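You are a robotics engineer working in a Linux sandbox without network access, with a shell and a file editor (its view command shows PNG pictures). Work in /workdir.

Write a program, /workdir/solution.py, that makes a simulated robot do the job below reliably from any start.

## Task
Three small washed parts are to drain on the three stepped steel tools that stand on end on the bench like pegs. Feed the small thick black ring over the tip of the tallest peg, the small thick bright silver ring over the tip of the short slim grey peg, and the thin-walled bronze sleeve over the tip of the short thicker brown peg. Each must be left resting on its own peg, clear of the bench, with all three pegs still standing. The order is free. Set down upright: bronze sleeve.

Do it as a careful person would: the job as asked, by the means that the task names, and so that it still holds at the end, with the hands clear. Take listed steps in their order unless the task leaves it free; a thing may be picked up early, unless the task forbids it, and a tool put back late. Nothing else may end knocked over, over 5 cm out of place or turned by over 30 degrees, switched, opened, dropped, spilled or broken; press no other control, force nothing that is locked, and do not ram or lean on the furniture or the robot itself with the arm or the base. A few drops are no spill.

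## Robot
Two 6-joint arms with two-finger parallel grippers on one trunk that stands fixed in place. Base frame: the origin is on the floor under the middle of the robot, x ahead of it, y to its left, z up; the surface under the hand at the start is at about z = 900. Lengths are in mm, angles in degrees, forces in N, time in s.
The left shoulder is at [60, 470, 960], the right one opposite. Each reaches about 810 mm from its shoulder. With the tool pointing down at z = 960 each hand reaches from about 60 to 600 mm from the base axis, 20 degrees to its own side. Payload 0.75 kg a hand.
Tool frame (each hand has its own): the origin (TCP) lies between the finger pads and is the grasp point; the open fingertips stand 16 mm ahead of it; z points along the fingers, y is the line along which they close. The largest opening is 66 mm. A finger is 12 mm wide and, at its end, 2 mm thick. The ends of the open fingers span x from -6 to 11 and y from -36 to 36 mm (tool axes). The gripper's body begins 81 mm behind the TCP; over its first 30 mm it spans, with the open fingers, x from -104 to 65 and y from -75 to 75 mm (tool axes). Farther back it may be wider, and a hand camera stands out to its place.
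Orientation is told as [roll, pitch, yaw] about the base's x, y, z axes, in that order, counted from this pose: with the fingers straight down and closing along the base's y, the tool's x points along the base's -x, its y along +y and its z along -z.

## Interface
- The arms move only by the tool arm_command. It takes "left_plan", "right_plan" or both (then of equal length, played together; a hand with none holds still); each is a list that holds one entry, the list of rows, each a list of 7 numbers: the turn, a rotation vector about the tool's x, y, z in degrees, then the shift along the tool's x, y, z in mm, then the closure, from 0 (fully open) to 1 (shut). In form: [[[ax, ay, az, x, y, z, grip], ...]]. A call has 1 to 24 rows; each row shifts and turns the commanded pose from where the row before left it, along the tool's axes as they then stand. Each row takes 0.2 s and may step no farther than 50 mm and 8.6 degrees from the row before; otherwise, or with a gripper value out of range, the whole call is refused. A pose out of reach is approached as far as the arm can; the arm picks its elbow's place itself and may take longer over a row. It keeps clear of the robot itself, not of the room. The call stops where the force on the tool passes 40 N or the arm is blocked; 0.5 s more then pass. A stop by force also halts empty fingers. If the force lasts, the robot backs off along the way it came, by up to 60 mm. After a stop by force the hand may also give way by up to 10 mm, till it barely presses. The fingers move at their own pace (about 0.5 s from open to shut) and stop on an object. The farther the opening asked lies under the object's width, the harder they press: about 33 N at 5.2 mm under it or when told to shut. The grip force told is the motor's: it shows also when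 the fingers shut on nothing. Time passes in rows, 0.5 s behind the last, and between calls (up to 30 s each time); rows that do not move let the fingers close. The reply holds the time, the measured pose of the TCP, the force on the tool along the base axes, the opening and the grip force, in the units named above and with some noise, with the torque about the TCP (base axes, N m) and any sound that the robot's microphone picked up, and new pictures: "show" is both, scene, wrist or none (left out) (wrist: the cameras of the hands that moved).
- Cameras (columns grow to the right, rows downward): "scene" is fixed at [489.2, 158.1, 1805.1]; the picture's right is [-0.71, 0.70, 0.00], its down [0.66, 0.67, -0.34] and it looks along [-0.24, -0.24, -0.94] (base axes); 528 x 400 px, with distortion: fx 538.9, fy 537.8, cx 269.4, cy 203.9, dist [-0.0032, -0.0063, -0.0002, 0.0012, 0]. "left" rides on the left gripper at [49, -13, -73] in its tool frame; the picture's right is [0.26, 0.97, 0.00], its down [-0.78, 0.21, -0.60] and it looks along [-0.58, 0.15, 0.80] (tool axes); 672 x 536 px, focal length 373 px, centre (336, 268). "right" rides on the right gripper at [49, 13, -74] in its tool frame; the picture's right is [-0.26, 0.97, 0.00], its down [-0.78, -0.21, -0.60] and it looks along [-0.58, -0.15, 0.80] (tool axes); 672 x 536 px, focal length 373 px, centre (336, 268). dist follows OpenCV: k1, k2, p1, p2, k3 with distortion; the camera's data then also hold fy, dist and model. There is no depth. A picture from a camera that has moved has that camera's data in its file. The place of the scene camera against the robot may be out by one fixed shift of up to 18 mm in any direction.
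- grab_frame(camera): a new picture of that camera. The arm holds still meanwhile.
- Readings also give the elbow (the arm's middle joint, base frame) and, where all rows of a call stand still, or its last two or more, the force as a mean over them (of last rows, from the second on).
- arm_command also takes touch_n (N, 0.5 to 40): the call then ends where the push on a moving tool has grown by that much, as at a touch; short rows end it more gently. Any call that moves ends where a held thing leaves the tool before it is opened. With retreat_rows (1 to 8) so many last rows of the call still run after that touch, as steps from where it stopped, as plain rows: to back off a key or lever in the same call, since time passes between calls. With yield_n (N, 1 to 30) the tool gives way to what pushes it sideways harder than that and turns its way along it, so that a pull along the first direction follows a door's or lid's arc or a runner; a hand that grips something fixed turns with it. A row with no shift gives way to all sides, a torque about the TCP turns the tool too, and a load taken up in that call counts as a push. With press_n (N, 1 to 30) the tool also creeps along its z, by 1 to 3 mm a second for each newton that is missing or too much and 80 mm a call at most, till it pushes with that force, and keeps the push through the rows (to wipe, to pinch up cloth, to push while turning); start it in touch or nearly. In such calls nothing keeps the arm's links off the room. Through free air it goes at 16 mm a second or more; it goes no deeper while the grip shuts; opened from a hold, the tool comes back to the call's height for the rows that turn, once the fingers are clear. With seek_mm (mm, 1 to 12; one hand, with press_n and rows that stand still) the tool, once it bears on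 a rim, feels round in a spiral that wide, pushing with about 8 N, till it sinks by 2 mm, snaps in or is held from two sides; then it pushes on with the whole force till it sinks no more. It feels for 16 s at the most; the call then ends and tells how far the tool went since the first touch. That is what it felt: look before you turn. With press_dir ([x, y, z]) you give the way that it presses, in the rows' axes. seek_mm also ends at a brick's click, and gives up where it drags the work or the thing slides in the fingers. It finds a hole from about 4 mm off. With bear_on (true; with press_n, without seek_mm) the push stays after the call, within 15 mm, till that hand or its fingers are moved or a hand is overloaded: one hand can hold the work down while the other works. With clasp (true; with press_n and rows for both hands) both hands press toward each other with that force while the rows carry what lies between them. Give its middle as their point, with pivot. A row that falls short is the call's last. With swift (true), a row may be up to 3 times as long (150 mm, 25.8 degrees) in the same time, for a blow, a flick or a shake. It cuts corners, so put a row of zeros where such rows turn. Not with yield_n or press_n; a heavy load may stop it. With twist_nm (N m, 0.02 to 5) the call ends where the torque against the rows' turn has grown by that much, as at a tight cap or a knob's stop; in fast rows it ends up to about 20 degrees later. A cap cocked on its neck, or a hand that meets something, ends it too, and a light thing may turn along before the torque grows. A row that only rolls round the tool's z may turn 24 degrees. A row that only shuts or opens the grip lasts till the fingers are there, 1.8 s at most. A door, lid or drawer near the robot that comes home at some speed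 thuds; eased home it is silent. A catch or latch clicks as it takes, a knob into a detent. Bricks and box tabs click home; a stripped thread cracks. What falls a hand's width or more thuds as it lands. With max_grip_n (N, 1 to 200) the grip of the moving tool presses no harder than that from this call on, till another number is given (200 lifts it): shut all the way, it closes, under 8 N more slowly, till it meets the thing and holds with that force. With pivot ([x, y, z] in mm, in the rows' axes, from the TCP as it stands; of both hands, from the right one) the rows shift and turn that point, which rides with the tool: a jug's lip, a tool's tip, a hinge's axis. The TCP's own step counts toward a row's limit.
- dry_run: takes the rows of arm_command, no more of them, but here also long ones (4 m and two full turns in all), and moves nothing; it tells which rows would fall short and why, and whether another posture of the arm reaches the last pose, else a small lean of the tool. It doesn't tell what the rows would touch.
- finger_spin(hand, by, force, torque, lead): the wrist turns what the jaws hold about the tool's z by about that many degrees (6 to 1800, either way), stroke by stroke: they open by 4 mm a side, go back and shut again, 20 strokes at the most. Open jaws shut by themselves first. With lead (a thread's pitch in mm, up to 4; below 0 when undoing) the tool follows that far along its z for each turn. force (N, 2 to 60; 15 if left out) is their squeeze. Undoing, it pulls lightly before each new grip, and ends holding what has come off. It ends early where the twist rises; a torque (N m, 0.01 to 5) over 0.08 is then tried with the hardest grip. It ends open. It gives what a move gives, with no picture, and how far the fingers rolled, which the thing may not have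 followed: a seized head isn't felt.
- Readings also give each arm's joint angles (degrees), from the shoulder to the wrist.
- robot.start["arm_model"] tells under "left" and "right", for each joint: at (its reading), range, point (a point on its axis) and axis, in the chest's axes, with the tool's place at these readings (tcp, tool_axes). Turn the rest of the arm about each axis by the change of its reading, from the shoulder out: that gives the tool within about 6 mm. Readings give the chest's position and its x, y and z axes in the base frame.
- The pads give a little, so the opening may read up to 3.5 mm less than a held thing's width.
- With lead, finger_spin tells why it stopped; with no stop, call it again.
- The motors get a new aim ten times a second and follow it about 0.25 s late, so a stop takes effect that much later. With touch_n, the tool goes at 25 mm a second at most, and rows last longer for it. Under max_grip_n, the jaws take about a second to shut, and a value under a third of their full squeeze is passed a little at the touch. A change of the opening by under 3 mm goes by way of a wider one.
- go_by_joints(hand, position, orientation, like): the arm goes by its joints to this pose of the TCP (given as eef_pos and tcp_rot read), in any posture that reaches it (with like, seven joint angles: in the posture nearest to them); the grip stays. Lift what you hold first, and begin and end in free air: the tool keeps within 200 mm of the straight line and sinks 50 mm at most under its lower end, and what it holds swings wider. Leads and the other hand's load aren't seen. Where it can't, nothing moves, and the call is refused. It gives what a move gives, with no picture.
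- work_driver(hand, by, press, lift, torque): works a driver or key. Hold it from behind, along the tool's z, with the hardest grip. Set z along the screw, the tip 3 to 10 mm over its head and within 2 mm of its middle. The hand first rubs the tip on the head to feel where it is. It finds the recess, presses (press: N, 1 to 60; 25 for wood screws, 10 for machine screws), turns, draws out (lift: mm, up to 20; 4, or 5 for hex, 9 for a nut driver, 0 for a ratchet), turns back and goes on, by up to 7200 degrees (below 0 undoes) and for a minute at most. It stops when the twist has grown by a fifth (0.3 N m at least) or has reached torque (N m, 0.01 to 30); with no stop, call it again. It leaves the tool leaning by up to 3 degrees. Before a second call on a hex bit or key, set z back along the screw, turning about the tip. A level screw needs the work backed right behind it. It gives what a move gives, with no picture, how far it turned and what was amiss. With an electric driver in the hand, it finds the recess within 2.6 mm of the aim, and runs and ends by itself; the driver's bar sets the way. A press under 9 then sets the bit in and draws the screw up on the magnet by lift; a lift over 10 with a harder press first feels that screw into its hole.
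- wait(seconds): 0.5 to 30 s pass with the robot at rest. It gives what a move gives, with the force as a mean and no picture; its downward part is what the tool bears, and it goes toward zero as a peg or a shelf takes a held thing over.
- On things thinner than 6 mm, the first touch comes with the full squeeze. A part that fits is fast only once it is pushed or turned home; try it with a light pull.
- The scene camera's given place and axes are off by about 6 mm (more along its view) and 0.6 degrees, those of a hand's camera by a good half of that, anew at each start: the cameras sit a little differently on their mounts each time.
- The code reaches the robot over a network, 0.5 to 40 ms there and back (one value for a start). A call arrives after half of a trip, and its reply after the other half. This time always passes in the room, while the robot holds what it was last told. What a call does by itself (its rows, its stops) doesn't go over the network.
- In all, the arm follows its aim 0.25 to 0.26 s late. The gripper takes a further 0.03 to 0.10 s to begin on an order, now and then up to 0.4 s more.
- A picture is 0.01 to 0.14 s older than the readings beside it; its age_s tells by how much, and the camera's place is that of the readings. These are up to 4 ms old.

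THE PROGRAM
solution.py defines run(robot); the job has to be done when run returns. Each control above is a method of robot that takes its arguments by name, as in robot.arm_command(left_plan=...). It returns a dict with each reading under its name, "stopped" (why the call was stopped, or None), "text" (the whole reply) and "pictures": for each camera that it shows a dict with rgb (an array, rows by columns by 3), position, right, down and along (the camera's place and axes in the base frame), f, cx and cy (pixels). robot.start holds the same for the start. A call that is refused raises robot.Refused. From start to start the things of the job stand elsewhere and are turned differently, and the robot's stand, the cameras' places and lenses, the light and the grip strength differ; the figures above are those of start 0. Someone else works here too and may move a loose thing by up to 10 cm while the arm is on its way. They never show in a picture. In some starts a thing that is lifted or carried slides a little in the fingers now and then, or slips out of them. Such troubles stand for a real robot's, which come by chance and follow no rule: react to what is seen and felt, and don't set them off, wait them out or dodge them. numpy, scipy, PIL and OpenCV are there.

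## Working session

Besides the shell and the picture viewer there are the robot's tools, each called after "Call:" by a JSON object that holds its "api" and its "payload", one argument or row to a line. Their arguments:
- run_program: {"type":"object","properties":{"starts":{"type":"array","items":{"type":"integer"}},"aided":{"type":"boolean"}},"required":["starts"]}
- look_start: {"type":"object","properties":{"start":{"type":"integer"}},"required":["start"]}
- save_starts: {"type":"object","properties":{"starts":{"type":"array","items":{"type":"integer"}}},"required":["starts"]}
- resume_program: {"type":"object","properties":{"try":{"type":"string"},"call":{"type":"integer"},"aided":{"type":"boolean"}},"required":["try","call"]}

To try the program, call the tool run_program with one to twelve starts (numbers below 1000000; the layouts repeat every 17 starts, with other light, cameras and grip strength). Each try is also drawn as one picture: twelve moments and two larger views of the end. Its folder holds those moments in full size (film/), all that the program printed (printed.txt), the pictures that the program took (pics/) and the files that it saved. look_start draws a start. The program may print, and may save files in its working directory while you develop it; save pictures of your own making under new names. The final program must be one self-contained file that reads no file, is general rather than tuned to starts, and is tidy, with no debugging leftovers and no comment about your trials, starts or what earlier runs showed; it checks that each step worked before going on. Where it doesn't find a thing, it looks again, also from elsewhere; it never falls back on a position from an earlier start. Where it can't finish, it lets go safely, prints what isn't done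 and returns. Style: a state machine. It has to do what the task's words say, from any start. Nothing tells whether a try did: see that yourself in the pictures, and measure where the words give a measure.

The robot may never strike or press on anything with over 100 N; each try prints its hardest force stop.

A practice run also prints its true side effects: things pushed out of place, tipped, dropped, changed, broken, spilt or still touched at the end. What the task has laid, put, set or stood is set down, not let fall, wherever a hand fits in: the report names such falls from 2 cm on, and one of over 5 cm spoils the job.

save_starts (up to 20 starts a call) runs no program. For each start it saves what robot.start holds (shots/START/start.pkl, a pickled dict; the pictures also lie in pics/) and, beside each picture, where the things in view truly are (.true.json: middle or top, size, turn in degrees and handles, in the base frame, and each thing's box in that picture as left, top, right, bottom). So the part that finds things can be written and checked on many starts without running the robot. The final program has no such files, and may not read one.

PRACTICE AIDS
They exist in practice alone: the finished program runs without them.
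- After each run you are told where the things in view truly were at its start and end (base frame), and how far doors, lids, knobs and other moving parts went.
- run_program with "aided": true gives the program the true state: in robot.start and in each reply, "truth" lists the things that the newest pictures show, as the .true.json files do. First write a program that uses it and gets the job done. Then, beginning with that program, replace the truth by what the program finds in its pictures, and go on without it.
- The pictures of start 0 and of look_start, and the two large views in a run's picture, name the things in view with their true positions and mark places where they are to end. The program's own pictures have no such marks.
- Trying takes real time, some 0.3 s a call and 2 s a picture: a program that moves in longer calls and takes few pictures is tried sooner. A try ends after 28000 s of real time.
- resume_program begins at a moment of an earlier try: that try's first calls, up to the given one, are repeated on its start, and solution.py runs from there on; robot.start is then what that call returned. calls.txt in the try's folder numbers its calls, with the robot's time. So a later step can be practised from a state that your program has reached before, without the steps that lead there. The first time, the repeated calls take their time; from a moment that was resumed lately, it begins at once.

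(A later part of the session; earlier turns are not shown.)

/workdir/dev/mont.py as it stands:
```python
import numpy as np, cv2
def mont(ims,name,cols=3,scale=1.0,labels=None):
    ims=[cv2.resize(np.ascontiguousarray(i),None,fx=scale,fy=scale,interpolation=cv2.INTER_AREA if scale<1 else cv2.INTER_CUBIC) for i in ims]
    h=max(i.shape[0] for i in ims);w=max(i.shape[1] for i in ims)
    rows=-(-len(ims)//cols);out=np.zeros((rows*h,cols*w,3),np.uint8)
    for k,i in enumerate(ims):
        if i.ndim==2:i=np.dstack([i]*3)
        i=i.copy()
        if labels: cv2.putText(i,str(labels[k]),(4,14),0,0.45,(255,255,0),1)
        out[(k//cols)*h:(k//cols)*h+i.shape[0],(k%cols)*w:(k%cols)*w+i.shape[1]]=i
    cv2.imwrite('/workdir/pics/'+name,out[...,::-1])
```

```bash
cd /workdir/dev && ls && cat build.sh && cat p0_head.py p1_shape.py p2_vision.py
```

```text
base.py
build.sh
dbg.py
e1.py
e2.py
e3.py
e4.py
fits.pkl
kin.py
meas.py
mont.py
p0_head.py
p1_shape.py
p2_vision.py
p3_arm.py
p4_atlas.py
p5_plan.py
p6_job.py
poses.pkl
t1.py
t2.py
t3.py
t4.py
t5.py
t6.py
t7.py
t_mask.py
util.py
#!/bin/bash
# build.sh dev|final
cd /workdir/dev
if [ "$1" = final ]; then cat p[0-9]_*.py | grep -v '^ *DBG(' > ../solution.py; else cat p[0-9]_*.py dbg.py > ../solution.py; fi
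python3 -m py_compile ../solution.py && wc -l ../solution.py
"""Feed two rings and a sleeve over three pegs that stand on a bench."""
import itertools
from dataclasses import dataclass, field, replace

import cv2
import numpy as np
from scipy.spatial.transform import Rotation

BENCH = 900.0
UP = np.array([0.0, 0.0, 1.0])


def unit(v):
    return v / np.linalg.norm(v, axis=-1, keepdims=True)


def across(direction):
    """Two unit vectors square to a direction, as rows."""
    return np.linalg.svd(direction[None])[2][1:]


def turn(rotvec):
    """Rotation matrix of a rotation vector in radians."""
    return cv2.Rodrigues(np.asarray(rotvec, float))[0]


def rot_y(degrees):
    return turn([0, np.radians(degrees), 0])


def rot_z(degrees):
    return turn([0, 0, np.radians(degrees)])


def angle_between(a, b):
    return float(np.degrees(np.arccos(np.clip(a @ b, -1, 1))))


def swing(a, b):
    """The smallest rotation that takes direction a to direction b."""
    axis = np.cross(a, b)
    return turn(axis / (np.linalg.norm(axis) + 1e-12) * np.radians(angle_between(a, b)))


# ------------------------------------------------------------------ shapes

BEVEL = 0.8


@dataclass(frozen=True)
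class Shape:
    """A turned part: steps of (radius, height of the step's top), and a bore radius."""
    steps: tuple
    bore: float = 0.0

    @property
    def height(self):
        return self.steps[-1][1]

    @property
    def radius(self):
        return max(r for r, _ in self.steps)

    @property
    def cylinders(self):
        """Rows of (radius, low, high): each step's flank, then each step within its bevels."""
        radius, high = np.array(self.steps).T
        plain = np.column_stack([radius, np.r_[0, high[:-1]], high])
        return np.vstack([plain + [0, BEVEL, -BEVEL], plain - [BEVEL, 0, 0]])


SHAPES = {
    "black ring": Shape(((22.45, 27.3),), 14.7),
    "silver ring": Shape(((21.9, 28.4),), 13.8),
    "bronze sleeve": Shape(((18.9, 45.3),), 14.8),
    "tall peg": Shape(((5.4, 19.9), (11.4, 33.9), (12.65, 96.2), (18.9, 110.0), (12.65, 160.3))),
    "grey peg": Shape(((7.0, 13.8), (11.9, 30.8), (18.9, 60.9), (11.85, 91.3))),
    "brown peg": Shape(((16.4, 30.2), (23.45, 50.0), (16.35, 71.9), (11.8, 93.4))),
}
PEG_OF = {"black ring": "tall peg", "silver ring": "grey peg", "bronze sleeve": "brown peg"}
SHADE = {"black ring": -1, "silver ring": 1}  # darker or brighter than the bench


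@dataclass
class Body:
    """A shape in space: the middle of its foot and its axis."""
    shape: Shape
    foot: np.ndarray
    axis: np.ndarray = field(default_factory=UP.copy)

    def at(self, height):
        return self.foot + height * self.axis

    @property
    def top(self):
        return self.at(self.shape.height)

    @property
    def middle(self):
        return self.at(self.shape.height / 2)

    def moved(self, rotation, shift):
        return Body(self.shape, rotation @ self.foot + shift, rotation @ self.axis)

    def hides(self, points, eye, grow=0.0):
        """Which points the body, grown by a margin, hides from the eye."""
        start, ray = points - self.foot, eye - points
        z, dz = start @ self.axis, ray @ self.axis
        dz = np.where(np.abs(dz) < 1e-6, 1e-6, dz)
        start, ray = start - np.outer(z, self.axis), ray - np.outer(dz, self.axis)
        a, b, c = (ray * ray).sum(1) + 1e-9, (start * ray).sum(1), (start * start).sum(1)
        radius, low, high = self.shape.cylinders.T[..., None]
        t = np.clip([(low - grow - z) / dz, (high + grow - z) / dz], 0, 1)
        near = np.clip(-b / a, t.min(0), t.max(0))
        hit = (t[0] != t[1]) & ((a * near + 2 * b) * near + c < (radius + grow) ** 2)
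        if self.shape.bore:
            bore = self.shape.bore + self.shape.radius - radius
            hit &= ((a * t + 2 * b) * t + c).max(0) > (bore - grow) ** 2
        return hit.any(0)

    def outline(self, eye, spacing):
        """The edges that show from the eye: points, tangents, and half widths of the bevels."""
        toward = eye - self.foot
        toward = toward - (toward @ self.axis) * self.axis + 1e-6
        distance = np.linalg.norm(toward)
        frame = np.array([toward / distance, np.cross(self.axis, toward / distance), self.axis])
        rows, low = [], 0.0
        for radius, high in self.shape.steps:
            walls = [(radius, -BEVEL)] + ([(self.shape.bore, BEVEL)] if self.shape.bore else [])
            for (r, dr), (z, dz) in itertools.product(walls, [(low, BEVEL), (high, -BEVEL)]):
                a = np.linspace(-np.pi, np.pi, max(6, int(2 * np.pi * r / spacing)), endpoint=False)
                out = np.column_stack([np.cos(a), np.sin(a), 0 * a])
                rows.append(np.stack([r * out + (z + dz) * UP, (r + dr) * out + z * UP,
                                      out[:, [1, 0, 2]] * [-1, 1, 0]], 1))
            if distance > radius + 1:
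                sight = unit(eye - self.at(high)) @ self.axis
                count = max(1, round((high - low) * np.sqrt(1 - sight ** 2) / spacing))
                rise = np.outer(np.linspace(low + BEVEL, high - BEVEL, 2 * count + 1)[1::2], UP)
                x = radius ** 2 / distance
                for y in np.sqrt(radius ** 2 - x ** 2) * np.array([1, -1]):
                    rows.append(np.stack([rise + [x, y, 0], rise + [x, y, 0], 0 * rise + UP], 1))
            low = high
        rows = np.vstack(rows) @ frame
        ends = rows[:, :2] + self.foot
        shown = ~self.hides(ends.reshape(-1, 3), eye, -0.02).reshape(-1, 2, 1)
        ends = np.where(shown, ends, ends[:, ::-1])
        keep = shown.any((1, 2))
        return ends[keep].mean(1), rows[keep, 2], (ends[keep, 1] - ends[keep, 0]) / 2


# ------------------------------------------------------------------ vision

# Corners of a finger in the tool frame, with y counted outward from its pad.
FINGER = np.array([(1, 0, 16), (9.5, 0, 16), (9.5, 2, 16), (-6, 0, 0), (-27, 8, -50),
                   (-30, 10, -62), (25, 18, -46), (25, 8, -46), (20, 25, -55), (-30, 28, -62)])
SIGHT = 560.0  # a hand camera tells the things apart up to this distance


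class View:
    """A picture, its camera, and where the fingers cover it."""

    def __init__(self, picture, zoom=1):
        self.rgb = cv2.resize(np.asarray(picture["rgb"], np.uint8), None, fx=zoom, fy=zoom,
                              interpolation=cv2.INTER_CUBIC)
        self.eye = np.array(picture["position"], float)
        u, _, vt = np.linalg.svd([picture["right"], picture["down"], picture["along"]])
        self.axes = u @ vt
        self.focal = zoom * np.array([picture["f"], picture.get("fy", picture["f"])])
        self.centre = zoom * np.array([picture["cx"], picture["cy"]]) - 0.5
        self.dist = picture.get("dist")
        self.size = np.array(self.rgb.shape[1::-1])
        self.free = np.ones(self.rgb.shape[:2], np.uint8)
        self.free[:3] = self.free[-3:] = self.free[:, :3] = self.free[:, -3:] = 0
        tone = 100 * np.log(self.rgb.astype(np.float32) + 30)
        mix = np.float32([[0.33, 0.34, 0.33], [0.35, 0, -0.35], [0.17, -0.34, 0.17]])
        self.tone = cv2.GaussianBlur(cv2.transform(tone, mix), (0, 0), 0.6)
        self._grain = {}

    def project(self, points):
        local = (points - self.eye) @ self.axes.T
        xy = local[..., :2] / np.maximum(local[..., 2:], 1.0)
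        if self.dist is not None:
            k1, k2, p1, p2, k3 = self.dist
            x, y = np.moveaxis(np.clip(xy, -0.9, 0.9), -1, 0)
            r2 = x * x + y * y
            gain = 1 + r2 * (k1 + r2 * (k2 + r2 * k3)) + 2 * (p1 * y + p2 * x)
            xy = np.stack([x * gain + p2 * r2, y * gain + p1 * r2], -1)
        return xy * self.focal + self.centre

    def pixel_size(self, point):
        """Millimetres to a pixel at this point."""
        return max((point - self.eye) @ self.axes[2], 30.0) / self.focal[0]

    def index(self, pixels):
        xy = np.clip(pixels + 0.5, 0, self.size - 1).astype(np.int32)
        return xy[..., 1], xy[..., 0]

    def shows(self, points):
        return self.free[self.index(self.project(points))] > 0

    def cover(self, corners, margin):
        hull = cv2.convexHull(np.clip(self.project(corners), -9000, 9000).astype(np.int32))
        cv2.fillConvexPoly(self.free, hull, 0)
        cv2.polylines(self.free, [hull], True, 0, 2 * margin)

    def grain(self, blur):
        """The direction of the edges as a field of doubled angles, in complex numbers."""
        if blur not in self._grain:
            tone = cv2.GaussianBlur(self.tone, (0, 0), 0.6 * blur)
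            tone = tone - 0.8 * cv2.GaussianBlur(self.tone, (0, 0), 2.5 * blur)
            gx = cv2.Sobel(tone, cv2.CV_32F, 1, 0, scale=blur / 8)
            gy = cv2.Sobel(tone, cv2.CV_32F, 0, 1, scale=blur / 8)
            xx, yy, xy = (np.einsum("ijk,ijk->ij", a, b) for a, b in ((gx, gx), (gy, gy), (gx, gy)))
            doubled = np.dstack([xx - yy, 2 * xy]) * (self.free / (xx + yy + 1.5))[..., None]
            self._grain[blur] = cv2.GaussianBlur(doubled, (0, 0), 0.6 * blur).view(np.complex64)[..., 0]
        return self._grain[blur]

    def edges_of(self, body, spacing, blockers=()):
        """A body's unhidden outline points, their normals and half widths in the picture."""
        points, tangents, bevels = body.outline(self.eye, spacing)
        keep = np.ones(len(points), bool)
        for other, margin in blockers:
            keep &= ~other.hides(points, self.eye, margin)
        pixels = self.project(points)
        normals = unit((self.project(points + 0.1 * tangents) - pixels)[:, ::-1] * [1, -1] + 1e-9)
        band = np.abs(((self.project(points + bevels) - pixels) * normals).sum(1))
        return points[keep], normals[keep], band[keep], len(points)

    def share_shown(self, body, blockers=()):
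        points, _, _, total = self.edges_of(body, 5.0, blockers)
        return self.shows(points).sum() / total

    def brightness(self, ring):
        """Log ratio of a ring's top face to what lies around it; 0 where the view can't tell."""
        if not 12 < angle_between(unit(self.eye - ring.top), ring.axis) < 62:
            return 0.0
        a = np.linspace(0, 2 * np.pi, 48)
        circle = np.column_stack([np.cos(a), np.sin(a)]) @ across(ring.axis)
        levels = []
        for points in (ring.top + circle * (ring.shape.radius + ring.shape.bore) / 2, ring.foot + 55 * circle):
            points = points[self.shows(points)]
            if len(points) < 16:
                return 0.0
            levels.append(np.median(self.rgb[self.index(self.project(points))].mean(1)) + 1)
        return float(np.log(levels[0] / levels[1]))

    def edge_offsets(self, pixels, normals, reach):
        """For each pixel the offset along its normal to the best edge nearby, and its clarity."""
        half = int(2.5 * reach) + 3
        steps = np.arange(-half, half + 1)
        line = pixels[:, None] + steps[:, None] * normals[:, None]
        sideways = (normals[:, ::-1] * [1, -1])[:, None]
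        profile = sum(cv2.remap(self.tone, (line + k * sideways).astype(np.float32), None,
                                cv2.INTER_LINEAR, borderMode=cv2.BORDER_REPLICATE)
                      for k in (-2.4, -1.2, 0, 1.2, 2.4)) / 5
        slope = (profile[:, 2:] - profile[:, :-2]) / 2
        power = np.linalg.norm(slope, axis=2)
        before, here, after = power[:, :-2], power[:, 1:-1], power[:, 2:]
        peak = (here >= before) & (here > after)
        offset = steps[2:-2] + np.clip((after - before) / (4 * here - 2 * (before + after) + 1e-6), -0.5, 0.5)
        clarity = peak * here ** 2 / (here ** 2 + 1.5)
        best = np.argmax(clarity * here ** 0.25 * np.exp(-0.5 * (offset / reach) ** 2), axis=1)
        rows = np.arange(len(pixels))
        return offset[rows, best], clarity[rows, best]


class HandView(View):
    """The picture of an arm's last reading."""

    def __init__(self, arm):
        super().__init__(arm.reading["pictures"][arm.name])
        self.arm = arm
        self.read = self.pose = arm.pose
        for side in (1, -1):
            self.cover(self.pose.to_base((FINGER + [0, arm.opening / 2, 0]) * [1, side, 1]), 12)

    def stand_at(self, pose):
        """Put the camera where it is when the tool has this pose."""
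        rotation = pose.axes @ self.pose.axes.T
        self.eye = rotation @ (self.eye - self.pose.place) + pose.place
        self.axes = self.axes @ rotation.T
        self.pose = pose


@dataclass
class Fit:
    body: Body
    score: float = 0.0         # how well the outline lies on and runs along edges, up to 1
    shown: float = 0.0         # share of the outline that is in view
    spread: np.ndarray = None  # covariance of the body's top and axis


def fit_body(view, guess, blockers=(), slack=15.0, tilt=3.0, reach=5.0):
    """Draw a body onto the picture's edges; slack (mm) and tilt (degrees) rate the guess."""
    height = guess.shape.height
    pixel = view.pixel_size(guess.top)
    hinges = across(guess.axis)
    prior = np.diag(1 / np.array([slack] * 3 + [np.radians(tilt)] * 2) ** 2)
    change, body = np.zeros(5), guess
    for width in np.repeat(np.geomspace(reach, 1.2, 5), 2):
        points, normals, band, total = view.edges_of(body, max(3 * pixel, 1.2), blockers)
        shown = view.shows(points)
        if shown.sum() < 15:
            return Fit(guess)
        points, normals, band = points[shown], normals[shown], band[shown]
        pixels = view.project(points)
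        offset, clarity = view.edge_offsets(pixels, normals, max(width, 0.5 / pixel))
        by_shift = np.stack([((view.project(points + 0.1 * e) - pixels) * normals).sum(1) * 10
                             for e in np.eye(3)], 1)
        jacobian = np.hstack([by_shift, np.cross(points - body.top, by_shift) @ hinges.T])
        offset -= np.clip(offset, -band, band)
        agree = clarity / (1 + (offset / (0.7 * width)) ** 2)
        weighted = jacobian.T * (agree / (4 * width ** 2 + 8 * band ** 2))
        information = weighted @ jacobian + prior
        change += np.linalg.solve(information, weighted @ offset - prior @ change)
        axis = turn(change[3:] @ hinges) @ guess.axis
        body = Body(guess.shape, guess.top + change[:3] - height * axis, axis)
    to_axis = np.eye(6, 5)
    to_axis[3:, 3:] = np.cross(hinges, body.axis).T
    along = (view.grain(1.0)[view.index(pixels)] * (normals[:, 0] - 1j * normals[:, 1]) ** 2).real
    return Fit(body, float(agree.mean() + along.mean()) / 2, len(points) / total,
               to_axis @ np.linalg.inv(information) @ to_axis.T)


def match(view, body, shifts, blur, blockers=()):
    """How well the body's outline runs along the picture's edges at each of these shifts."""
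    points, normals, _, total = view.edges_of(body, 4.5, blockers)
    if not len(points):
        return np.zeros(len(shifts))
    index = view.index(view.project(points + shifts[:, None]))
    doubled = (normals[:, 0] - 1j * normals[:, 1]) ** 2
    shown = np.maximum(view.free[index].sum(1), 0.3 * total)
    return (view.grain(blur)[index] @ doubled).real / np.sqrt(shown * total)


def peaks(places, scores, apart, count):
    """Indices of the best scores whose places lie apart."""
    scores, found = scores.copy(), []
    while len(found) < count and scores.max() > 0.05:
        found.append(int(scores.argmax()))
        scores[np.linalg.norm(places - places[found[-1]], axis=1) < apart] = 0
    return found


def locate(view, guess, radius, blockers=(), tilt=3.0):
    """Find a body within a radius (mm) of where it is guessed to be."""
    sight = unit(guess.middle - view.eye)
    frame = np.vstack([across(sight), sight])
    pixel = view.pixel_size(guess.middle)
    step = max(1.2, 2 * pixel)
    flat, deep = (np.arange(-(radius // s), radius // s + 1) * s for s in (step, 6 * step))
    shifts = np.array(list(itertools.product(flat, flat, deep)))
    shifts = shifts[np.hypot(shifts[:, 0], shifts[:, 1]) <= radius]
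    scores = match(view, guess, shifts @ frame, 2.5 if pixel < 0.45 else 1.5, blockers)
    starts = [np.zeros(3)] + [shifts[i] @ frame for i in peaks(shifts * [1, 1, 0.3], scores, 3 * step, 4)]
    fits = [fit_body(view, replace(guess, foot=guess.foot + s), blockers, radius, tilt) for s in starts]
    return max(fits, key=lambda f: f.score * f.shown ** 0.25)


def sweep(view, model, blockers=(), count=5):
    """Fits of a body at its likeliest places anywhere on the bench."""
    places, scores = [], []
    grid = np.array(list(itertools.product(np.arange(-30, 31, 3), repeat=2)))
    for tile in itertools.product(*(range(30, size + 30, 63) for size in view.size)):
        pixels = grid + tile
        rays = np.column_stack([(pixels - view.centre) / view.focal, np.ones(len(grid))]) @ view.axes
        middles = view.eye + rays * (model.middle[2] - view.eye[2]) / np.minimum(rays[:, 2:], -1e-3)
        middles = middles[(view.free[view.index(pixels)] > 0) & (middles[:, 0] > 120) & (middles[:, 0] < 760)
                          & (np.linalg.norm(middles - view.eye, axis=1) < SIGHT)]
        if len(middles):
            centre = middles.mean(0)
            body = replace(model, foot=model.foot + centre - model.middle)
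            places.append(middles)
            scores.append(match(view, body, middles - centre, 2.0))
    if not places:
        return []
    places, scores = np.vstack(places), np.concatenate(scores)
    for other, _ in blockers:
        scores[np.linalg.norm((places - other.middle)[:, :2], axis=1) < 25] = 0
    return [fit_body(view, replace(model, foot=model.foot + places[i] - model.middle), blockers, 25.0, 5.0)
            for i in peaks(places, scores, 12.0, count)]
```

```bash
cd /workdir/dev && cat p3_arm.py p4_atlas.py p5_plan.py
```

```text
# ------------------------------------------------------------------ arms

UPPER_ARM, FOREARM, HAND, ELBOW_SET = 305.94, 300.0, 199.74, 11.31
JOINT_RANGE = np.array([[-120, -80, 26, -150, 10, -168], [120, 66, 160, 150, 122, 168]])
JOINT_EASE = np.array([10, 10, 30, 20, 15, 10])


@dataclass
class Pose:
    place: np.ndarray
    axes: np.ndarray  # the tool's x, y, z as columns

    def shifted(self, shift):
        return Pose(self.place + shift, self.axes)

    def at_height(self, z):
        return self.shifted((z - self.place[2]) * UP)

    def to_base(self, points):
        return points @ self.axes.T + self.place

    def carry(self, body):
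        """A body given in the tool frame, in the base frame."""
        return body.moved(self.axes, self.place)

    def take(self, body):
        """A body given in the base frame, in the tool frame."""
        return body.moved(self.axes.T, -self.place @ self.axes)

    def way_to(self, goal, step, degrees=7.0):
        """Evenly spaced poses along the straight way to the goal."""
        rotvec = Rotation.from_matrix(goal.axes @ self.axes.T).as_rotvec()
        shift = goal.place - self.place
        count = 1 + int(max(np.linalg.norm(shift) / step, np.degrees(np.linalg.norm(rotvec)) / degrees))
        return [Pose(self.place + s * shift, turn(s * rotvec) @ self.axes)
                for s in np.arange(1, count + 1) / count]


def heading(azimuth):
    return rot_z(azimuth)[:, 0]


def leaning(azimuth, lean):
    """Tool axes with the fingers leaning toward the azimuth and the camera below them."""
    return rot_z(azimuth) @ rot_y(180 - lean)


class Blocked(Exception):
    """A move was stopped before its end."""


class Arm:
    def __init__(self, robot, name):
        self.robot, self.name, self.reading = robot, name, robot.start
        self.shoulder = np.add(robot.start["arm_model"][name]["point"][1], robot.start["chest position"])
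        self.inward = -np.sign(self.shoulder[1])
        self.aim = self.pose
        self.closure = 0.0

    @property
    def pose(self):
        tilt = Rotation.from_euler("xyz", self.reading[f"{self.name}_tcp_rot"], degrees=True)
        return Pose(np.array(self.reading[f"{self.name}_eef_pos"]), tilt.as_matrix() @ rot_y(180))

    @property
    def opening(self):
        return self.reading[f"{self.name}_width"]

    def azimuth(self, point):
        x, y = (point - self.shoulder)[:2]
        return np.degrees(np.arctan2(y, x))

    def station(self, azimuth, reach, z, lean):
        """A pose in the arm's own plane; the azimuth counts toward the robot's middle."""
        azimuth *= self.inward
        return Pose(self.shoulder + reach * heading(azimuth), leaning(azimuth, lean)).at_height(z)

    def joints(self, pose):
        """Joint angles for a pose, elbow up; a pose too far off gives a straight elbow."""
        wrist = pose.place - HAND * pose.axes[:, 2]
        x, y, z = wrist - self.shoulder
        cosine = (x * x + y * y + z * z - UPPER_ARM ** 2 - FOREARM ** 2) / (2 * UPPER_ARM * FOREARM)
        bend = np.arccos(np.clip(cosine, -1, 1))
        lift = np.arctan2(np.hypot(x, y), z) - np.arctan2(np.sin(bend), UPPER_ARM / FOREARM + np.cos(bend))
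        waist = self.azimuth(wrist)
        m = (rot_z(waist) @ rot_y(np.degrees(lift + bend))).T @ pose.axes
        rest = [np.arctan2(m[1, 2], m[0, 2]), np.arccos(min(m[2, 2], 1)), np.arctan2(m[2, 1], -m[2, 0])]
        return np.r_[waist, np.degrees([lift, bend]) + [-ELBOW_SET, ELBOW_SET], np.degrees(rest)]

    def pose_of(self, q):
        upper, fore = rot_z(q[0]) @ rot_y(q[1] + ELBOW_SET), rot_z(q[0]) @ rot_y(q[1] + q[2])
        axes = fore @ rot_z(q[3]) @ rot_y(q[4]) @ rot_z(q[5])
        return Pose(self.shoulder + (UPPER_ARM * upper + FOREARM * fore + HAND * axes)[:, 2], axes)

    def strain(self, pose):
        """How near the pose comes to the arm's limits: 0 at ease, infinite beyond them."""
        q = self.joints(pose)
        room = np.minimum(q - JOINT_RANGE[0], JOINT_RANGE[1] - q)
        return np.inf if room.min() < 0 else float((np.maximum(1 - room / JOINT_EASE, 0) ** 2).sum())

    def arc(self, start, goal):
        """Poses from start to goal with all joints turning evenly, a row's step apart."""
        a, b = self.joints(start), self.joints(goal)
        for count in itertools.count(1 + int(np.abs(b - a).max() / 7)):
            poses = [self.pose_of(q) for q in np.linspace(a, b, count + 1)]
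            if all(len(p.way_to(q, 30.0)) == 1 for p, q in zip(poses, poses[1:])):
                return poses[1:]

    def follow(self, poses, **options):
        """Command the poses, one to a row."""
        for first in range(0, len(poses), 24):
            rows = []
            for pose in poses[first:first + 24]:
                rotvec = Rotation.from_matrix(self.aim.axes.T @ pose.axes).as_rotvec(degrees=True)
                shift = (pose.place - self.aim.place) @ self.aim.axes
                rows.append([*rotvec.tolist(), *shift.tolist(), self.closure])
                self.aim = pose
            self.reading = self.robot.arm_command(**{f"{self.name}_plan": [rows]}, **options)
            if self.reading["stopped"] or "out of reach" in self.reading["text"]:
                self.aim = self.pose
                raise Blocked(self.reading["stopped"] or "out of reach")

    def move(self, goal, step=20.0, **options):
        self.follow(self.aim.way_to(goal, step), **options)

    def rest(self, rows=1, **options):
        self.follow([self.aim] * rows, **options)

    def grip(self, closure):
        self.closure = closure
        self.rest(4)


# ------------------------------------------------------------------ map

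class Atlas:
    """One Kalman filter for where the things stand and for how each arm's readings err.

    An arm's error is a fixed turn in its tool's axes, a fixed turn in its own plane and a
    fixed shift, and a further turn and shift that change as the posture does.
    """
    ERROR = np.repeat([np.radians(3.0), np.radians(1.5), 5.0, np.radians(0.8), 3.0], 3)

    def __init__(self):
        self.slots = {"left": np.arange(15), "right": np.arange(15, 30)}
        self.slots.update({name: np.arange(2) + 30 + 2 * i for i, name in enumerate(SHAPES)})
        self.cov = np.diag(np.r_[self.ERROR, self.ERROR, np.ones(2 * len(SHAPES))] ** 2)
        self.mean = np.zeros(len(self.cov))
        self.standing = set()
        self.last_view = {}

    def body(self, name):
        return Body(SHAPES[name], np.r_[self.mean[self.slots[name]], BENCH])

    def _turn_axes(self, arm, pose):
        return np.hstack([pose.axes, rot_z(arm.azimuth(pose.place)), np.eye(3, 9, 3)])

    def true_pose(self, arm, pose, sign=1):
        """Where the tool is when it reads so; with sign -1, what it reads when it is there."""
        error = sign * self.mean[self.slots[arm.name]]
        return Pose(pose.place + error[6:9] + error[12:],
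                    turn(self._turn_axes(arm, pose) @ error) @ pose.axes)

    def turn_to(self, view):
        """Make this the current view: let the changing errors fade and place its camera."""
        last = self.last_view.get(view.arm.name, view)
        if last is not view:
            moved = (5 + np.linalg.norm(view.read.place - last.read.place)
                     + 150 * np.linalg.norm(view.read.axes - last.read.axes))
            kept = np.exp(-(moved / 300) ** 1.5)
            slots = self.slots[view.arm.name][9:]
            self.mean[slots] *= kept
            self.cov[slots] *= kept
            self.cov[:, slots] *= kept
            self.cov[slots, slots] += (1 - kept ** 2) * self.ERROR[9:] ** 2
        self.last_view[view.arm.name] = view
        view.stand_at(self.true_pose(view.arm, view.read))

    def _jacobian(self, view, name, top):
        jacobian = np.zeros((5, len(self.mean)))
        by_turn = np.vstack([np.cross(top - view.pose.place, np.eye(3)).T, np.cross(UP, np.eye(3)).T[:2]])
        jacobian[:, self.slots[view.arm.name]] = by_turn @ self._turn_axes(view.arm, view.read)
        jacobian[:3, self.slots[view.arm.name]] -= np.eye(3, 15, 6) + np.eye(3, 15, 12)
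        jacobian[:2, self.slots[name]] = np.eye(2)
        return jacobian

    def doubt(self, view, name):
        """Standard error (mm) of where the current view expects a thing."""
        jacobian = self._jacobian(view, name, self.body(name).top)[:3]
        return float(np.sqrt(np.linalg.eigvalsh(jacobian @ self.cov @ jacobian.T)[-1]))

    def absorb(self, view, name, fit, anew=False):
        """Take in a sighting unless it is implausible; anew: the thing may stand anywhere."""
        mean, cov, slots, top = self.mean.copy(), self.cov.copy(), self.slots[name], fit.body.top
        if anew:
            mean[slots] = top[:2]
            cov[slots] = cov[:, slots] = 0
            cov[slots, slots] = 300.0 ** 2
        sight = top - view.eye
        noise = fit.spread[:5, :5] + np.diag([0.1, 0.1, 0.1, np.radians(0.3), np.radians(0.3)]) ** 2
        noise[:3, :3] += 0.004 ** 2 * np.outer(sight, sight) + 0.0015 ** 2 * (sight @ sight) * np.eye(3)
        jacobian = self._jacobian(view, name, top)
        surprise = np.r_[top - np.r_[mean[slots], BENCH + SHAPES[name].height], fit.body.axis[:2]]
        weight = np.linalg.inv(jacobian @ cov @ jacobian.T + noise)
        DBG('absorb', name, anew, round(fit.score, 2), round(fit.shown, 2), surprise * [1, 1, 1, 57, 57], round(surprise @ weight @ surprise, 1))
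        if surprise @ weight @ surprise > 25:
            return False
        gain = cov @ jacobian.T @ weight
        self.mean, cov = mean + gain @ surprise, cov - gain @ jacobian @ cov
        self.cov = (cov + cov.T) / 2
        self.standing.add(name)
        self.turn_to(view)
        return True


# ------------------------------------------------------------------ planning

# The open hand as boxes in the tool frame: least and greatest (x, |y|, z).
HAND_BOXES = np.array([
    [(-1, 33, 6), (11, 38, 16)], [(-9, 33, -6), (14, 43, 6)], [(-16, 33, -22), (19, 50, -6)],
    [(-24, 35, -40), (25, 58, -22)], [(-31, 38, -78), (31, 64, -40)],  # fingers
    [(-28, 0, -105), (33, 77, -78)],                                   # rail
    [(33, 0, -104), (66, 28, -78)], [(-124, 0, -165), (-25, 26, -100)],  # cameras
    [(-42, 0, -240), (35, 40, -105)]], float)                          # wrist
PAD = np.array([3.0, 0.0, 5.0])
# Where the point to be gripped lies in the tool frame as the hand closes in on it.
CLOSING_IN = np.array([(15, 0, 135), (18, 0, 70), (12, 0, 32), PAD])
PEG_IN_SIGHT = np.array([16.0, 0.0, 120.0])  # the camera sees this place past a held part
HOVER = 28.0
LEANS = np.arange(0.0, 56.0, 4.0)
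BEST_LEAN = 28.0


def grip_point(part):
    return part.at(part.shape.height / 2 + 5.5)


def seat_height(peg):
    return peg.shape.steps[-2][1]


def cloud(bodies):
    """Points on the bodies, each taken as wide below as it is anywhere above."""
    a = np.linspace(0, 2 * np.pi, 14, endpoint=False)
    points = [np.array([[0.0, 0.0, 0.0]])]
    for body in bodies:
        circle = np.column_stack([np.cos(a), np.sin(a)]) @ across(body.axis)
        for z in np.r_[np.arange(4, body.shape.height - 4, 11), [z for _, z in body.shape.steps[-3:]]]:
            points.append(body.at(z) + circle * max(r for r, top in body.shape.steps if top >= z))
    return np.vstack(points)


def clearance(pose, points, held=None):
    """Least distance from the hand, and what it holds, to the points."""
    local = (points - pose.place) @ pose.axes
    folded = np.column_stack([local[:, 0], np.abs(local[:, 1]), local[:, 2]])[:, None]
    outside = np.maximum(np.maximum(HAND_BOXES[:, 0] - folded, folded - HAND_BOXES[:, 1]), 0)
    least = np.sqrt((outside ** 2).sum(2).min())
    if held:
        size = np.hypot(held.shape.radius, held.shape.height / 2)
        least = min(least, np.linalg.norm(local - held.middle, axis=1).min() - size)
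    return least


def closing_in(part, axes):
    """The poses on the way to gripping a part."""
    return [Pose(grip_point(part) - axes @ point, axes) for point in CLOSING_IN]


def holding_upright(held, axes, foot):
    """The pose nearest to these axes that holds a part upright with its foot at this place."""
    axes = swing(axes @ held.axis, UP) @ axes
    return Pose(foot - axes @ held.foot, axes)


def sighting(peg, axes):
    return Pose(peg.top - 20 * UP - axes @ PEG_IN_SIGHT, axes)


def feeding(held, peg, axes):
    """The poses that putting a held part on a peg and leaving it there will pass."""
    hover = holding_upright(held, axes, peg.top + HOVER * UP)
    seated = holding_upright(held, axes, peg.at(seat_height(peg)))
    return [sighting(peg, hover.axes), hover, seated, closing_in(seated.carry(held), seated.axes)[1]]


def best_azimuth(arm, target, lean, poses_for, points):
    """Cost and tool axes of the best side from which to work at a target with this lean."""
    best = (np.inf, None)
    for aside in sorted(np.arange(-150, 151, 10), key=abs):
        cost = (aside / 70) ** 2
        if cost >= best[0]:
            break
        axes = leaning(arm.azimuth(target.foot) + aside, lean)
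        poses = poses_for(axes)
        cost += 4 * max(arm.strain(pose) for pose in poses)
        if cost < best[0]:
            room = min(clearance(pose, points) for pose in poses)
            cost += np.inf if room < 4 else (max(22 - room, 0) / 6) ** 2
            best = min(best, (cost, axes), key=lambda option: option[0])
    return best


def raised(arm, pose, z):
    """The pose lifted to a height and, where need be, drawn in or leaned out to stay in reach."""
    azimuth = arm.azimuth(pose.place)
    for inward, lean in sorted(itertools.product(range(0, 161, 20), range(0, 41, 5)),
                               key=lambda change: change[0] + 4 * change[1]):
        axes = rot_z(azimuth) @ rot_y(-lean) @ rot_z(-azimuth) @ pose.axes
        lifted = Pose(pose.place - inward * heading(azimuth), axes).at_height(max(z, pose.place[2]))
        if arm.strain(lifted) < np.inf:
            return lifted
    return pose


def route(arm, start, goal, points, held):
    """The lowest way up, across and down that keeps well clear of the points."""
    best = (-np.inf, None)
    for z in BENCH + np.arange(100, 281, 30):
        first, last = raised(arm, start, z), raised(arm, goal, z)
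        over = [first] + arm.arc(first, last)
        room = min(min(clearance(pose, points, held), pose.place[2] - BENCH - 55) for pose in over)
        if room > best[0]:
            best = (room, start.way_to(first, 25.0) + over[1:] + last.way_to(goal, 25.0))
        if room > 32:
            break
    return best[1]
```

```bash
cd /workdir/dev && cat p6_job.py dbg.py util.py
```

```text
# ------------------------------------------------------------------ the job

SAG = 5.0 * UP
# Azimuth, reach, height and lean of an arm's resting place and of its lookouts.
PARK = (-5, 200, 1230, 15)
LOOKOUTS = [[(30, 210, 1230, 10), (58, 270, 1230, 14), (50, 410, 1200, 20)],
            [(5, 190, 1230, 5), (60, 170, 1230, 5), (68, 400, 1200, 18), (25, 390, 1200, 18)],
            [(0, 330, 1200, 14), (42, 320, 1180, 8), (58, 500, 1160, 28), (38, 520, 1160, 32)]]


@dataclass
class Plan:
    cost: float
    arm: Arm
    part: str
    pick: np.ndarray   # tool axes at the part
    place: np.ndarray  # tool axes at the peg


class Job:
    """The state machine: each state is a method that returns the next one."""

    def __init__(self, robot):
        self.arms = [Arm(robot, "right"), Arm(robot, "left")]
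        self.atlas = Atlas()
        self.plan = None
        self.held = None   # the part in the fingers, in the tool frame
        self.on_peg = set()
        self.tries = dict.fromkeys(PEG_OF, 0)

    # ---- what is known

    @property
    def tool(self):
        return self.atlas.true_pose(self.arm, self.arm.pose)

    @property
    def peg(self):
        return self.atlas.body(PEG_OF[self.plan.part])

    @property
    def missing(self):
        placed = self.atlas.standing | self.on_peg | ({self.plan.part} if self.held else set())
        return [name for name in SHAPES if name not in placed]

    def seated(self, part):
        peg = self.atlas.body(PEG_OF[part])
        return Body(SHAPES[part], peg.at(seat_height(peg)))

    def bodies(self, *without):
        found = {name: self.atlas.body(name) for name in sorted(self.atlas.standing)}
        found.update({part: self.seated(part) for part in sorted(self.on_peg)})
        return [body for name, body in found.items() if name not in without]

    def blockers(self, view, name):
        held = [(view.pose.carry(self.held), 1.5)] if self.held else []
        return [(body, 2.5) for body in self.bodies(name)] + held

    # ---- seeing

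    def look(self, *names):
        """Take a picture and follow the held part and the named things, or all, in it."""
        self.arm.rest(show="wrist")
        view = HandView(self.arm)
        self.atlas.turn_to(view)
        seen = {self.plan.part} if self.held and self.track_held(view) else set()
        nearest = sorted(self.atlas.standing & set(names or SHAPES),
                         key=lambda name: np.linalg.norm(self.atlas.body(name).middle - view.eye))
        return view, seen | {name for name in nearest if self.track(view, name, name in names)}

    def track(self, view, name, wanted):
        """Confirm a thing where it is expected; forget it if it should show there and doesn't."""
        body, blockers = self.atlas.body(name), self.blockers(view, name)
        shown, distance = view.share_shown(body, blockers), np.linalg.norm(body.middle - view.eye)
        if shown < (0.05 if wanted else 0.5) or distance > SIGHT:
            return False
        fit = fit_body(view, body, blockers, 5.0, 1.5)
        if fit.score > 0.6 and self.atlas.absorb(view, name, fit):
            return True
        fit = locate(view, body, min(8 + 3 * self.atlas.doubt(view, name), 35), blockers)
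        if fit.score > 0.5 and self.atlas.absorb(view, name, fit):
            return True
        if fit.score > 0.62 and fit.shown > 0.5 and self.atlas.absorb(view, name, fit, anew=True):
            return True
        DBG('MISS', name, round(shown, 2), round(distance), round(fit.score, 2))
        if shown > 0.7 and distance < 450:
            self.atlas.standing.discard(name)
        return False

    def track_held(self, view):
        guess = view.pose.carry(self.held)
        fit = fit_body(view, guess, (), 4.0, 4.0, 8.0)
        if fit.score < 0.65:
            fits = [fit]
            for degrees in (0, -12, 12):
                rotation = turn(np.radians(degrees) * view.pose.axes[:, 1])
                turned = guess.moved(rotation, view.pose.place - rotation @ view.pose.place)
                fits.append(locate(view, turned, 12.0, tilt=8.0))
            fit = max(fits, key=lambda f: f.score)
        DBG('held', round(fit.score, 2), round(fit.shown, 2), view.pose.take(fit.body).foot, view.pose.take(fit.body).axis * 57.3)
        if fit.score < 0.5:
            return False
        self.held = view.pose.take(fit.body)
        return True

    def sightings(self, view):
        """What in this view may be one of the missing things."""
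        self.atlas.turn_to(view)
        found = []
        for name in self.missing:
            for fit in sweep(view, Body(SHAPES[name], BENCH * UP), self.blockers(view, name)):
                if fit.shown > 0.6:
                    merit = fit.score - 0.15 * (1 - fit.shown) - (0.1 if name in PEG_OF else 0)
                    if name in SHADE:
                        merit -= 0.3 * (SHADE[name] * view.brightness(fit.body) < 0.08)
                    found.append((merit, name, view, fit.body.moved(view.pose.axes.T, -view.pose.place @ view.pose.axes)))
        return found

    def adopt(self, sightings, least):
        """Enter the best of the sightings into the map."""
        for merit, name, view, local in sorted(sightings, key=lambda s: -s[0]):
            if merit > least and name in self.missing:
                self.atlas.turn_to(view)
                fit = fit_body(view, view.pose.carry(local), self.blockers(view, name))
                alone = all(np.linalg.norm((fit.body.middle - b.middle)[:2]) > 34 for b in self.bodies())
                DBG('adopt', name, round(merit, 2), fit.body.foot, alone)
                if alone and fit.score > least:
                    self.atlas.absorb(view, name, fit, anew=True)

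    # ---- moving

    def command_for(self, pose):
        return self.atlas.true_pose(self.arm, pose, -1).shifted(SAG)

    def travel(self, command):
        self.arm.follow(route(self.arm, self.arm.aim, command, cloud(self.bodies()), self.held))

    def park(self):
        goal = self.arm.station(*PARK)
        if np.linalg.norm(self.arm.aim.place - goal.place) > 20:
            self.travel(goal)

    def use(self, arm):
        """Work with this arm, the other one resting out of its way."""
        if arm is not self.arm:
            self.park()
            self.arm = arm

    def steer(self, goal, step=12.0):
        """Move the command by as much as the tool now lacks of the goal."""
        tool, aim = self.tool, self.arm.aim
        self.arm.move(Pose(aim.place + goal.place - tool.place, goal.axes @ tool.axes.T @ aim.axes), step)

    def nudge(self, shift):
        self.arm.move(self.arm.aim.shifted(shift), 6.0)

    def offset(self):
        """Height of the held part's foot over the peg's tip, and the level shift that centres it."""
        part, peg = self.tool.carry(self.held), self.peg
        gap = part.foot[2] - peg.top[2]
        aside = (peg.top - part.at(np.clip(-gap, 0, part.shape.height) / 2)) * [1, 1, 0]
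        DBG('offset', round(gap, 1), aside[:2], part.axis[:2] * 57.3)
        return gap, aside

    def gripping(self):
        return abs(self.arm.opening + 1 - 2 * SHAPES[self.plan.part].radius) < 5

    # ---- states

    def begin(self):
        for self.arm in self.arms:
            self.park()
        return self.survey

    def survey(self):
        """Look over the bench from more and more places until nothing is missing."""
        views = []
        for lookouts, least in zip(LOOKOUTS, (0.6, 0.57, 0.54)):
            found = [s for view in views for s in self.sightings(view)]
            for arm in sorted(self.arms, key=lambda a: a is not self.arm):
                for lookout in lookouts:
                    if not self.missing:
                        return self.choose
                    self.use(arm)
                    self.travel(arm.station(*lookout))
                    views.append(self.look()[0])
                    found += self.sightings(views[-1])
                    self.adopt(found, 0.68)
            self.adopt(found, least)
        return self.choose

    def choose(self):
        """Choose the part, the arm and the hand's lean and sides that leave the most room."""
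        best = Plan(np.inf, None, None, None, None)
        for name, peg_name in PEG_OF.items():
            if not {name, peg_name} <= self.atlas.standing or self.tries[name] >= 6:
                continue
            part, peg = self.atlas.body(name), self.atlas.body(peg_name)
            around_part, around_peg = cloud(self.bodies(name)), cloud(self.bodies(name, peg_name))
            for lean, arm in itertools.product(sorted(LEANS, key=lambda a: abs(a - BEST_LEAN)), self.arms):
                cost = ((lean - BEST_LEAN) / 12) ** 2 + self.tries[name]
                if cost >= best.cost:
                    break
                held = closing_in(part, leaning(0, lean))[-1].take(part)
                at_part, pick = best_azimuth(arm, part, lean, lambda axes: closing_in(part, axes), around_part)
                if cost + at_part < best.cost:
                    at_peg, place = best_azimuth(arm, peg, lean, lambda axes: feeding(held, peg, axes), around_peg)
                    best = min(best, Plan(cost + at_part + at_peg, arm, name, pick, place), key=lambda p: p.cost)
        if best.arm is None:
            return self.finish
        DBG('PLAN', best.part, best.arm.name, round(best.cost, 1), round(angle_between(best.pick[:, 2], -UP)))
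        self.plan = best
        self.tries[best.part] += 1
        self.use(best.arm)
        return self.approach

    def approach(self):
        """Close in on the part by stages, looking at each whether all is still in place."""
        name = self.plan.part
        planned = self.atlas.body(name).foot
        for stage in range(len(CLOSING_IN) - 1):
            goal = closing_in(self.atlas.body(name), self.plan.pick)[stage]
            if stage == 0:
                self.travel(self.command_for(goal))
            else:
                self.steer(goal)
            if name not in self.look()[1]:
                self.atlas.standing.discard(name)
            if name not in self.atlas.standing:
                return self.survey
            if np.linalg.norm(self.atlas.body(name).foot - planned) > 15:
                return self.choose
        return self.grasp

    def grasp(self):
        part = self.atlas.body(self.plan.part)
        goal = closing_in(part, self.plan.pick)[-1]
        self.steer(goal.shifted(12 * UP))
        for _ in range(10):
            lack = goal.place - self.tool.place
            DBG('lack', lack)
            if np.abs(lack).max() < 1.6:
                break
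            self.nudge(np.clip(0.7 * lack, -5, 5))
        self.arm.grip(1.0)
        DBG('grip', self.arm.opening, goal.place - self.tool.place)
        self.atlas.standing.discard(self.plan.part)
        if not self.gripping():
            self.arm.grip(0.0)
            return self.survey
        self.held = self.tool.take(part)
        self.held.foot[1] -= self.held.middle[1]
        return self.lift

    def lift(self):
        self.arm.move(self.arm.aim.shifted(50 * UP), 12.0)
        if self.plan.part not in self.look(self.plan.part)[1]:
            return self.finish
        return self.carry

    def carry(self):
        peg = PEG_OF[self.plan.part]
        self.travel(self.command_for(feeding(self.held, self.peg, self.plan.place)[0]))
        if peg not in self.look(peg)[1]:
            return self.finish
        for _ in range(2):
            self.steer(feeding(self.held, self.peg, self.plan.place)[1])
            self.look(peg)
        return self.align

    def align(self):
        """Sink to just over the tip and centre the bore on it, as a new picture must confirm."""
        peg = PEG_OF[self.plan.part]
        confirmed = False
        for _ in range(50):
            gap, aside = self.offset()
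            if gap < 7 and np.linalg.norm(aside) < (0.9 if confirmed else 0.7):
                if confirmed:
                    return self.feed
                confirmed = self.look(peg)[1] == {peg, self.plan.part}
            else:
                self.nudge(0.6 * aside + UP * max(np.clip(gap, 4, 5.5) - gap, -5))
                confirmed = False
        return self.finish

    def feed(self):
        """Lower the part along the peg to its seat."""
        depth = self.peg.shape.height - seat_height(self.peg)
        looked = gap = self.offset()[0]
        stalls = 0
        for _ in range(40):
            before, (gap, aside) = gap, self.offset()
            if gap + depth < 1.3:
                return self.release
            if looked - gap > 11:
                self.look(PEG_OF[self.plan.part])
                gap, aside = self.offset()
                looked = gap
            self.nudge(0.5 * aside - UP * np.clip(0.8 * (gap + depth - 0.5), 1.0, 3.5))
        return self.finish

    def release(self):
        self.look(PEG_OF[self.plan.part])
        self.arm.grip(0.0)
        self.held = None
        self.on_peg.add(self.plan.part)
        self.nudge(10 * UP)
        self.steer(closing_in(self.seated(self.plan.part), self.tool.axes)[1])
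        view, seen = self.look(PEG_OF[self.plan.part])
        fit = locate(view, self.seated(self.plan.part), 8.0, [(self.peg, 1.0)])
        DBG('CHECK', seen, round(fit.score, 2), fit.body.foot - self.seated(self.plan.part).foot, fit.body.axis * 57.3)
        return self.choose

    def finish(self):
        self.park()
        for part, peg in PEG_OF.items():
            if part not in self.on_peg:
                print(f"Not done: the {part} is not on the {peg}.")


def run(robot):
    state = Job(robot).begin
    while state:
        DBG('STATE', state.__name__)
        state = state()


import pickle, time as _time
_F=open('dbg.txt','w');_LOG=[];_T={}
def DBG(*a):
    with np.printoptions(precision=1,suppress=True,linewidth=200): print(len(_LOG),*a,file=_F,flush=True)
class _Spy:
    def __init__(s,r): s._r=r
    def __getattr__(s,n): return getattr(s._r,n)
    def arm_command(s,**k):
        o=s._r.arm_command(**k);_LOG.append((k,o))
        if o['stopped'] or 'sound' in o['text'] or 'out of reach' in o['text']: DBG('REPLY',o['stopped'],[l for l in o['text'].split('\n') if 'sound' in l or 'reach' in l or 'stop' in l])
        if o.get('truth') and o.get('pictures'):
            T={t['name']:t for t in o['truth']};_T.update(T)
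            for a,b in (('dark spacer','stepped mandrel'),('steel spacer','puller collet'),('bronze bush','bush driver')):
                if a in T and b in _T and T[a]['centre'][2]>935 and o[list(o['pictures'])[0]+'_width']<55:
                    d=np.subtract(_T[b]['centre'],T[a]['centre'])[:2]
                    if abs(d).max()<20: DBG('   TRUE',a,'gap',T[a]['foot_top_z'][0]-_T[b]['foot_top_z'][1],d,'tilt',T[a]['tilt'],_T[b]['tilt'])
        return o
_run=run
def run(robot):
    t=_time.time()
    try: _run(_Spy(robot))
    finally:
        pickle.dump((robot.start,_LOG),open('log.pkl','wb'));print('real',round(_time.time()-t),'cpu',round(_time.process_time()))
import sys,pickle,time,json,glob
from mont import mont
import os
def DBG(*a):
    if os.environ.get("V"): print(*a)
for _f in sorted(glob.glob('/workdir/dev/p[0-9]_*.py')): exec(compile(open(_f).read(),_f,'exec'))
NAME={'dark spacer':'black ring','stepped mandrel':'tall peg','steel spacer':'silver ring','puller collet':'grey peg','bronze bush':'bronze sleeve','bush driver':'brown peg'}
def rpy(a): return Rotation.from_euler('xyz',a,degrees=True).as_matrix()@np.diag([-1.,1,-1])
def hview(o,h):
    v=View(o['pictures'][h]);R=rpy(o[h+'_tcp_rot']);p=np.array(o[h+'_eef_pos'])
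    for s in (1,-1): v.cover(((FINGER+[0,o[h+'_width']/2,0])*[1,s,1])@R.T+p,12)
    return v
def truth(o):
    return {NAME[t['name']]:Body(SHAPES[NAME[t['name']]],np.array([*t['centre'][:2],t['foot_top_z'][0]])) for t in o if t['name'] in NAME}
def draw(v,bodies,crop=None,z=1,blockers=(),mask=True):
    im=(255*(v.rgb/255.)**.6).astype('uint8')
    if mask: im[v.free==0]=im[v.free==0]*np.array([.8,.8,1])
    im=cv2.resize(im,None,fx=z,fy=z,interpolation=cv2.INTER_CUBIC);allp=[]
    for k,b in enumerate(bodies):
        P=v.project(v.edges_of(b,max(5*v.pixel_size(b.top)/z,1),[(o,0) for o in bodies if o is not b and blockers])[0]);P=(P+.5)*z-.5;allp.append(P)
        for x,y in P:
            if 0<=x<im.shape[1]-1 and 0<=y<im.shape[0]-1: im[int(y+.5),int(x+.5)]=[(0,255,0),(255,0,0),(0,255,255),(255,255,0),(255,0,255),(255,255,255)][k%6]
    if crop:
        P=np.vstack(allp);c=np.clip((P.min(0)+P.max(0))/2-crop/2,0,np.array(im.shape[1::-1])-crop).astype(int)
        im=im[c[1]:c[1]+crop,c[0]:c[0]+crop]
    return im
np.set_printoptions(suppress=True,linewidth=200,precision=2)
```

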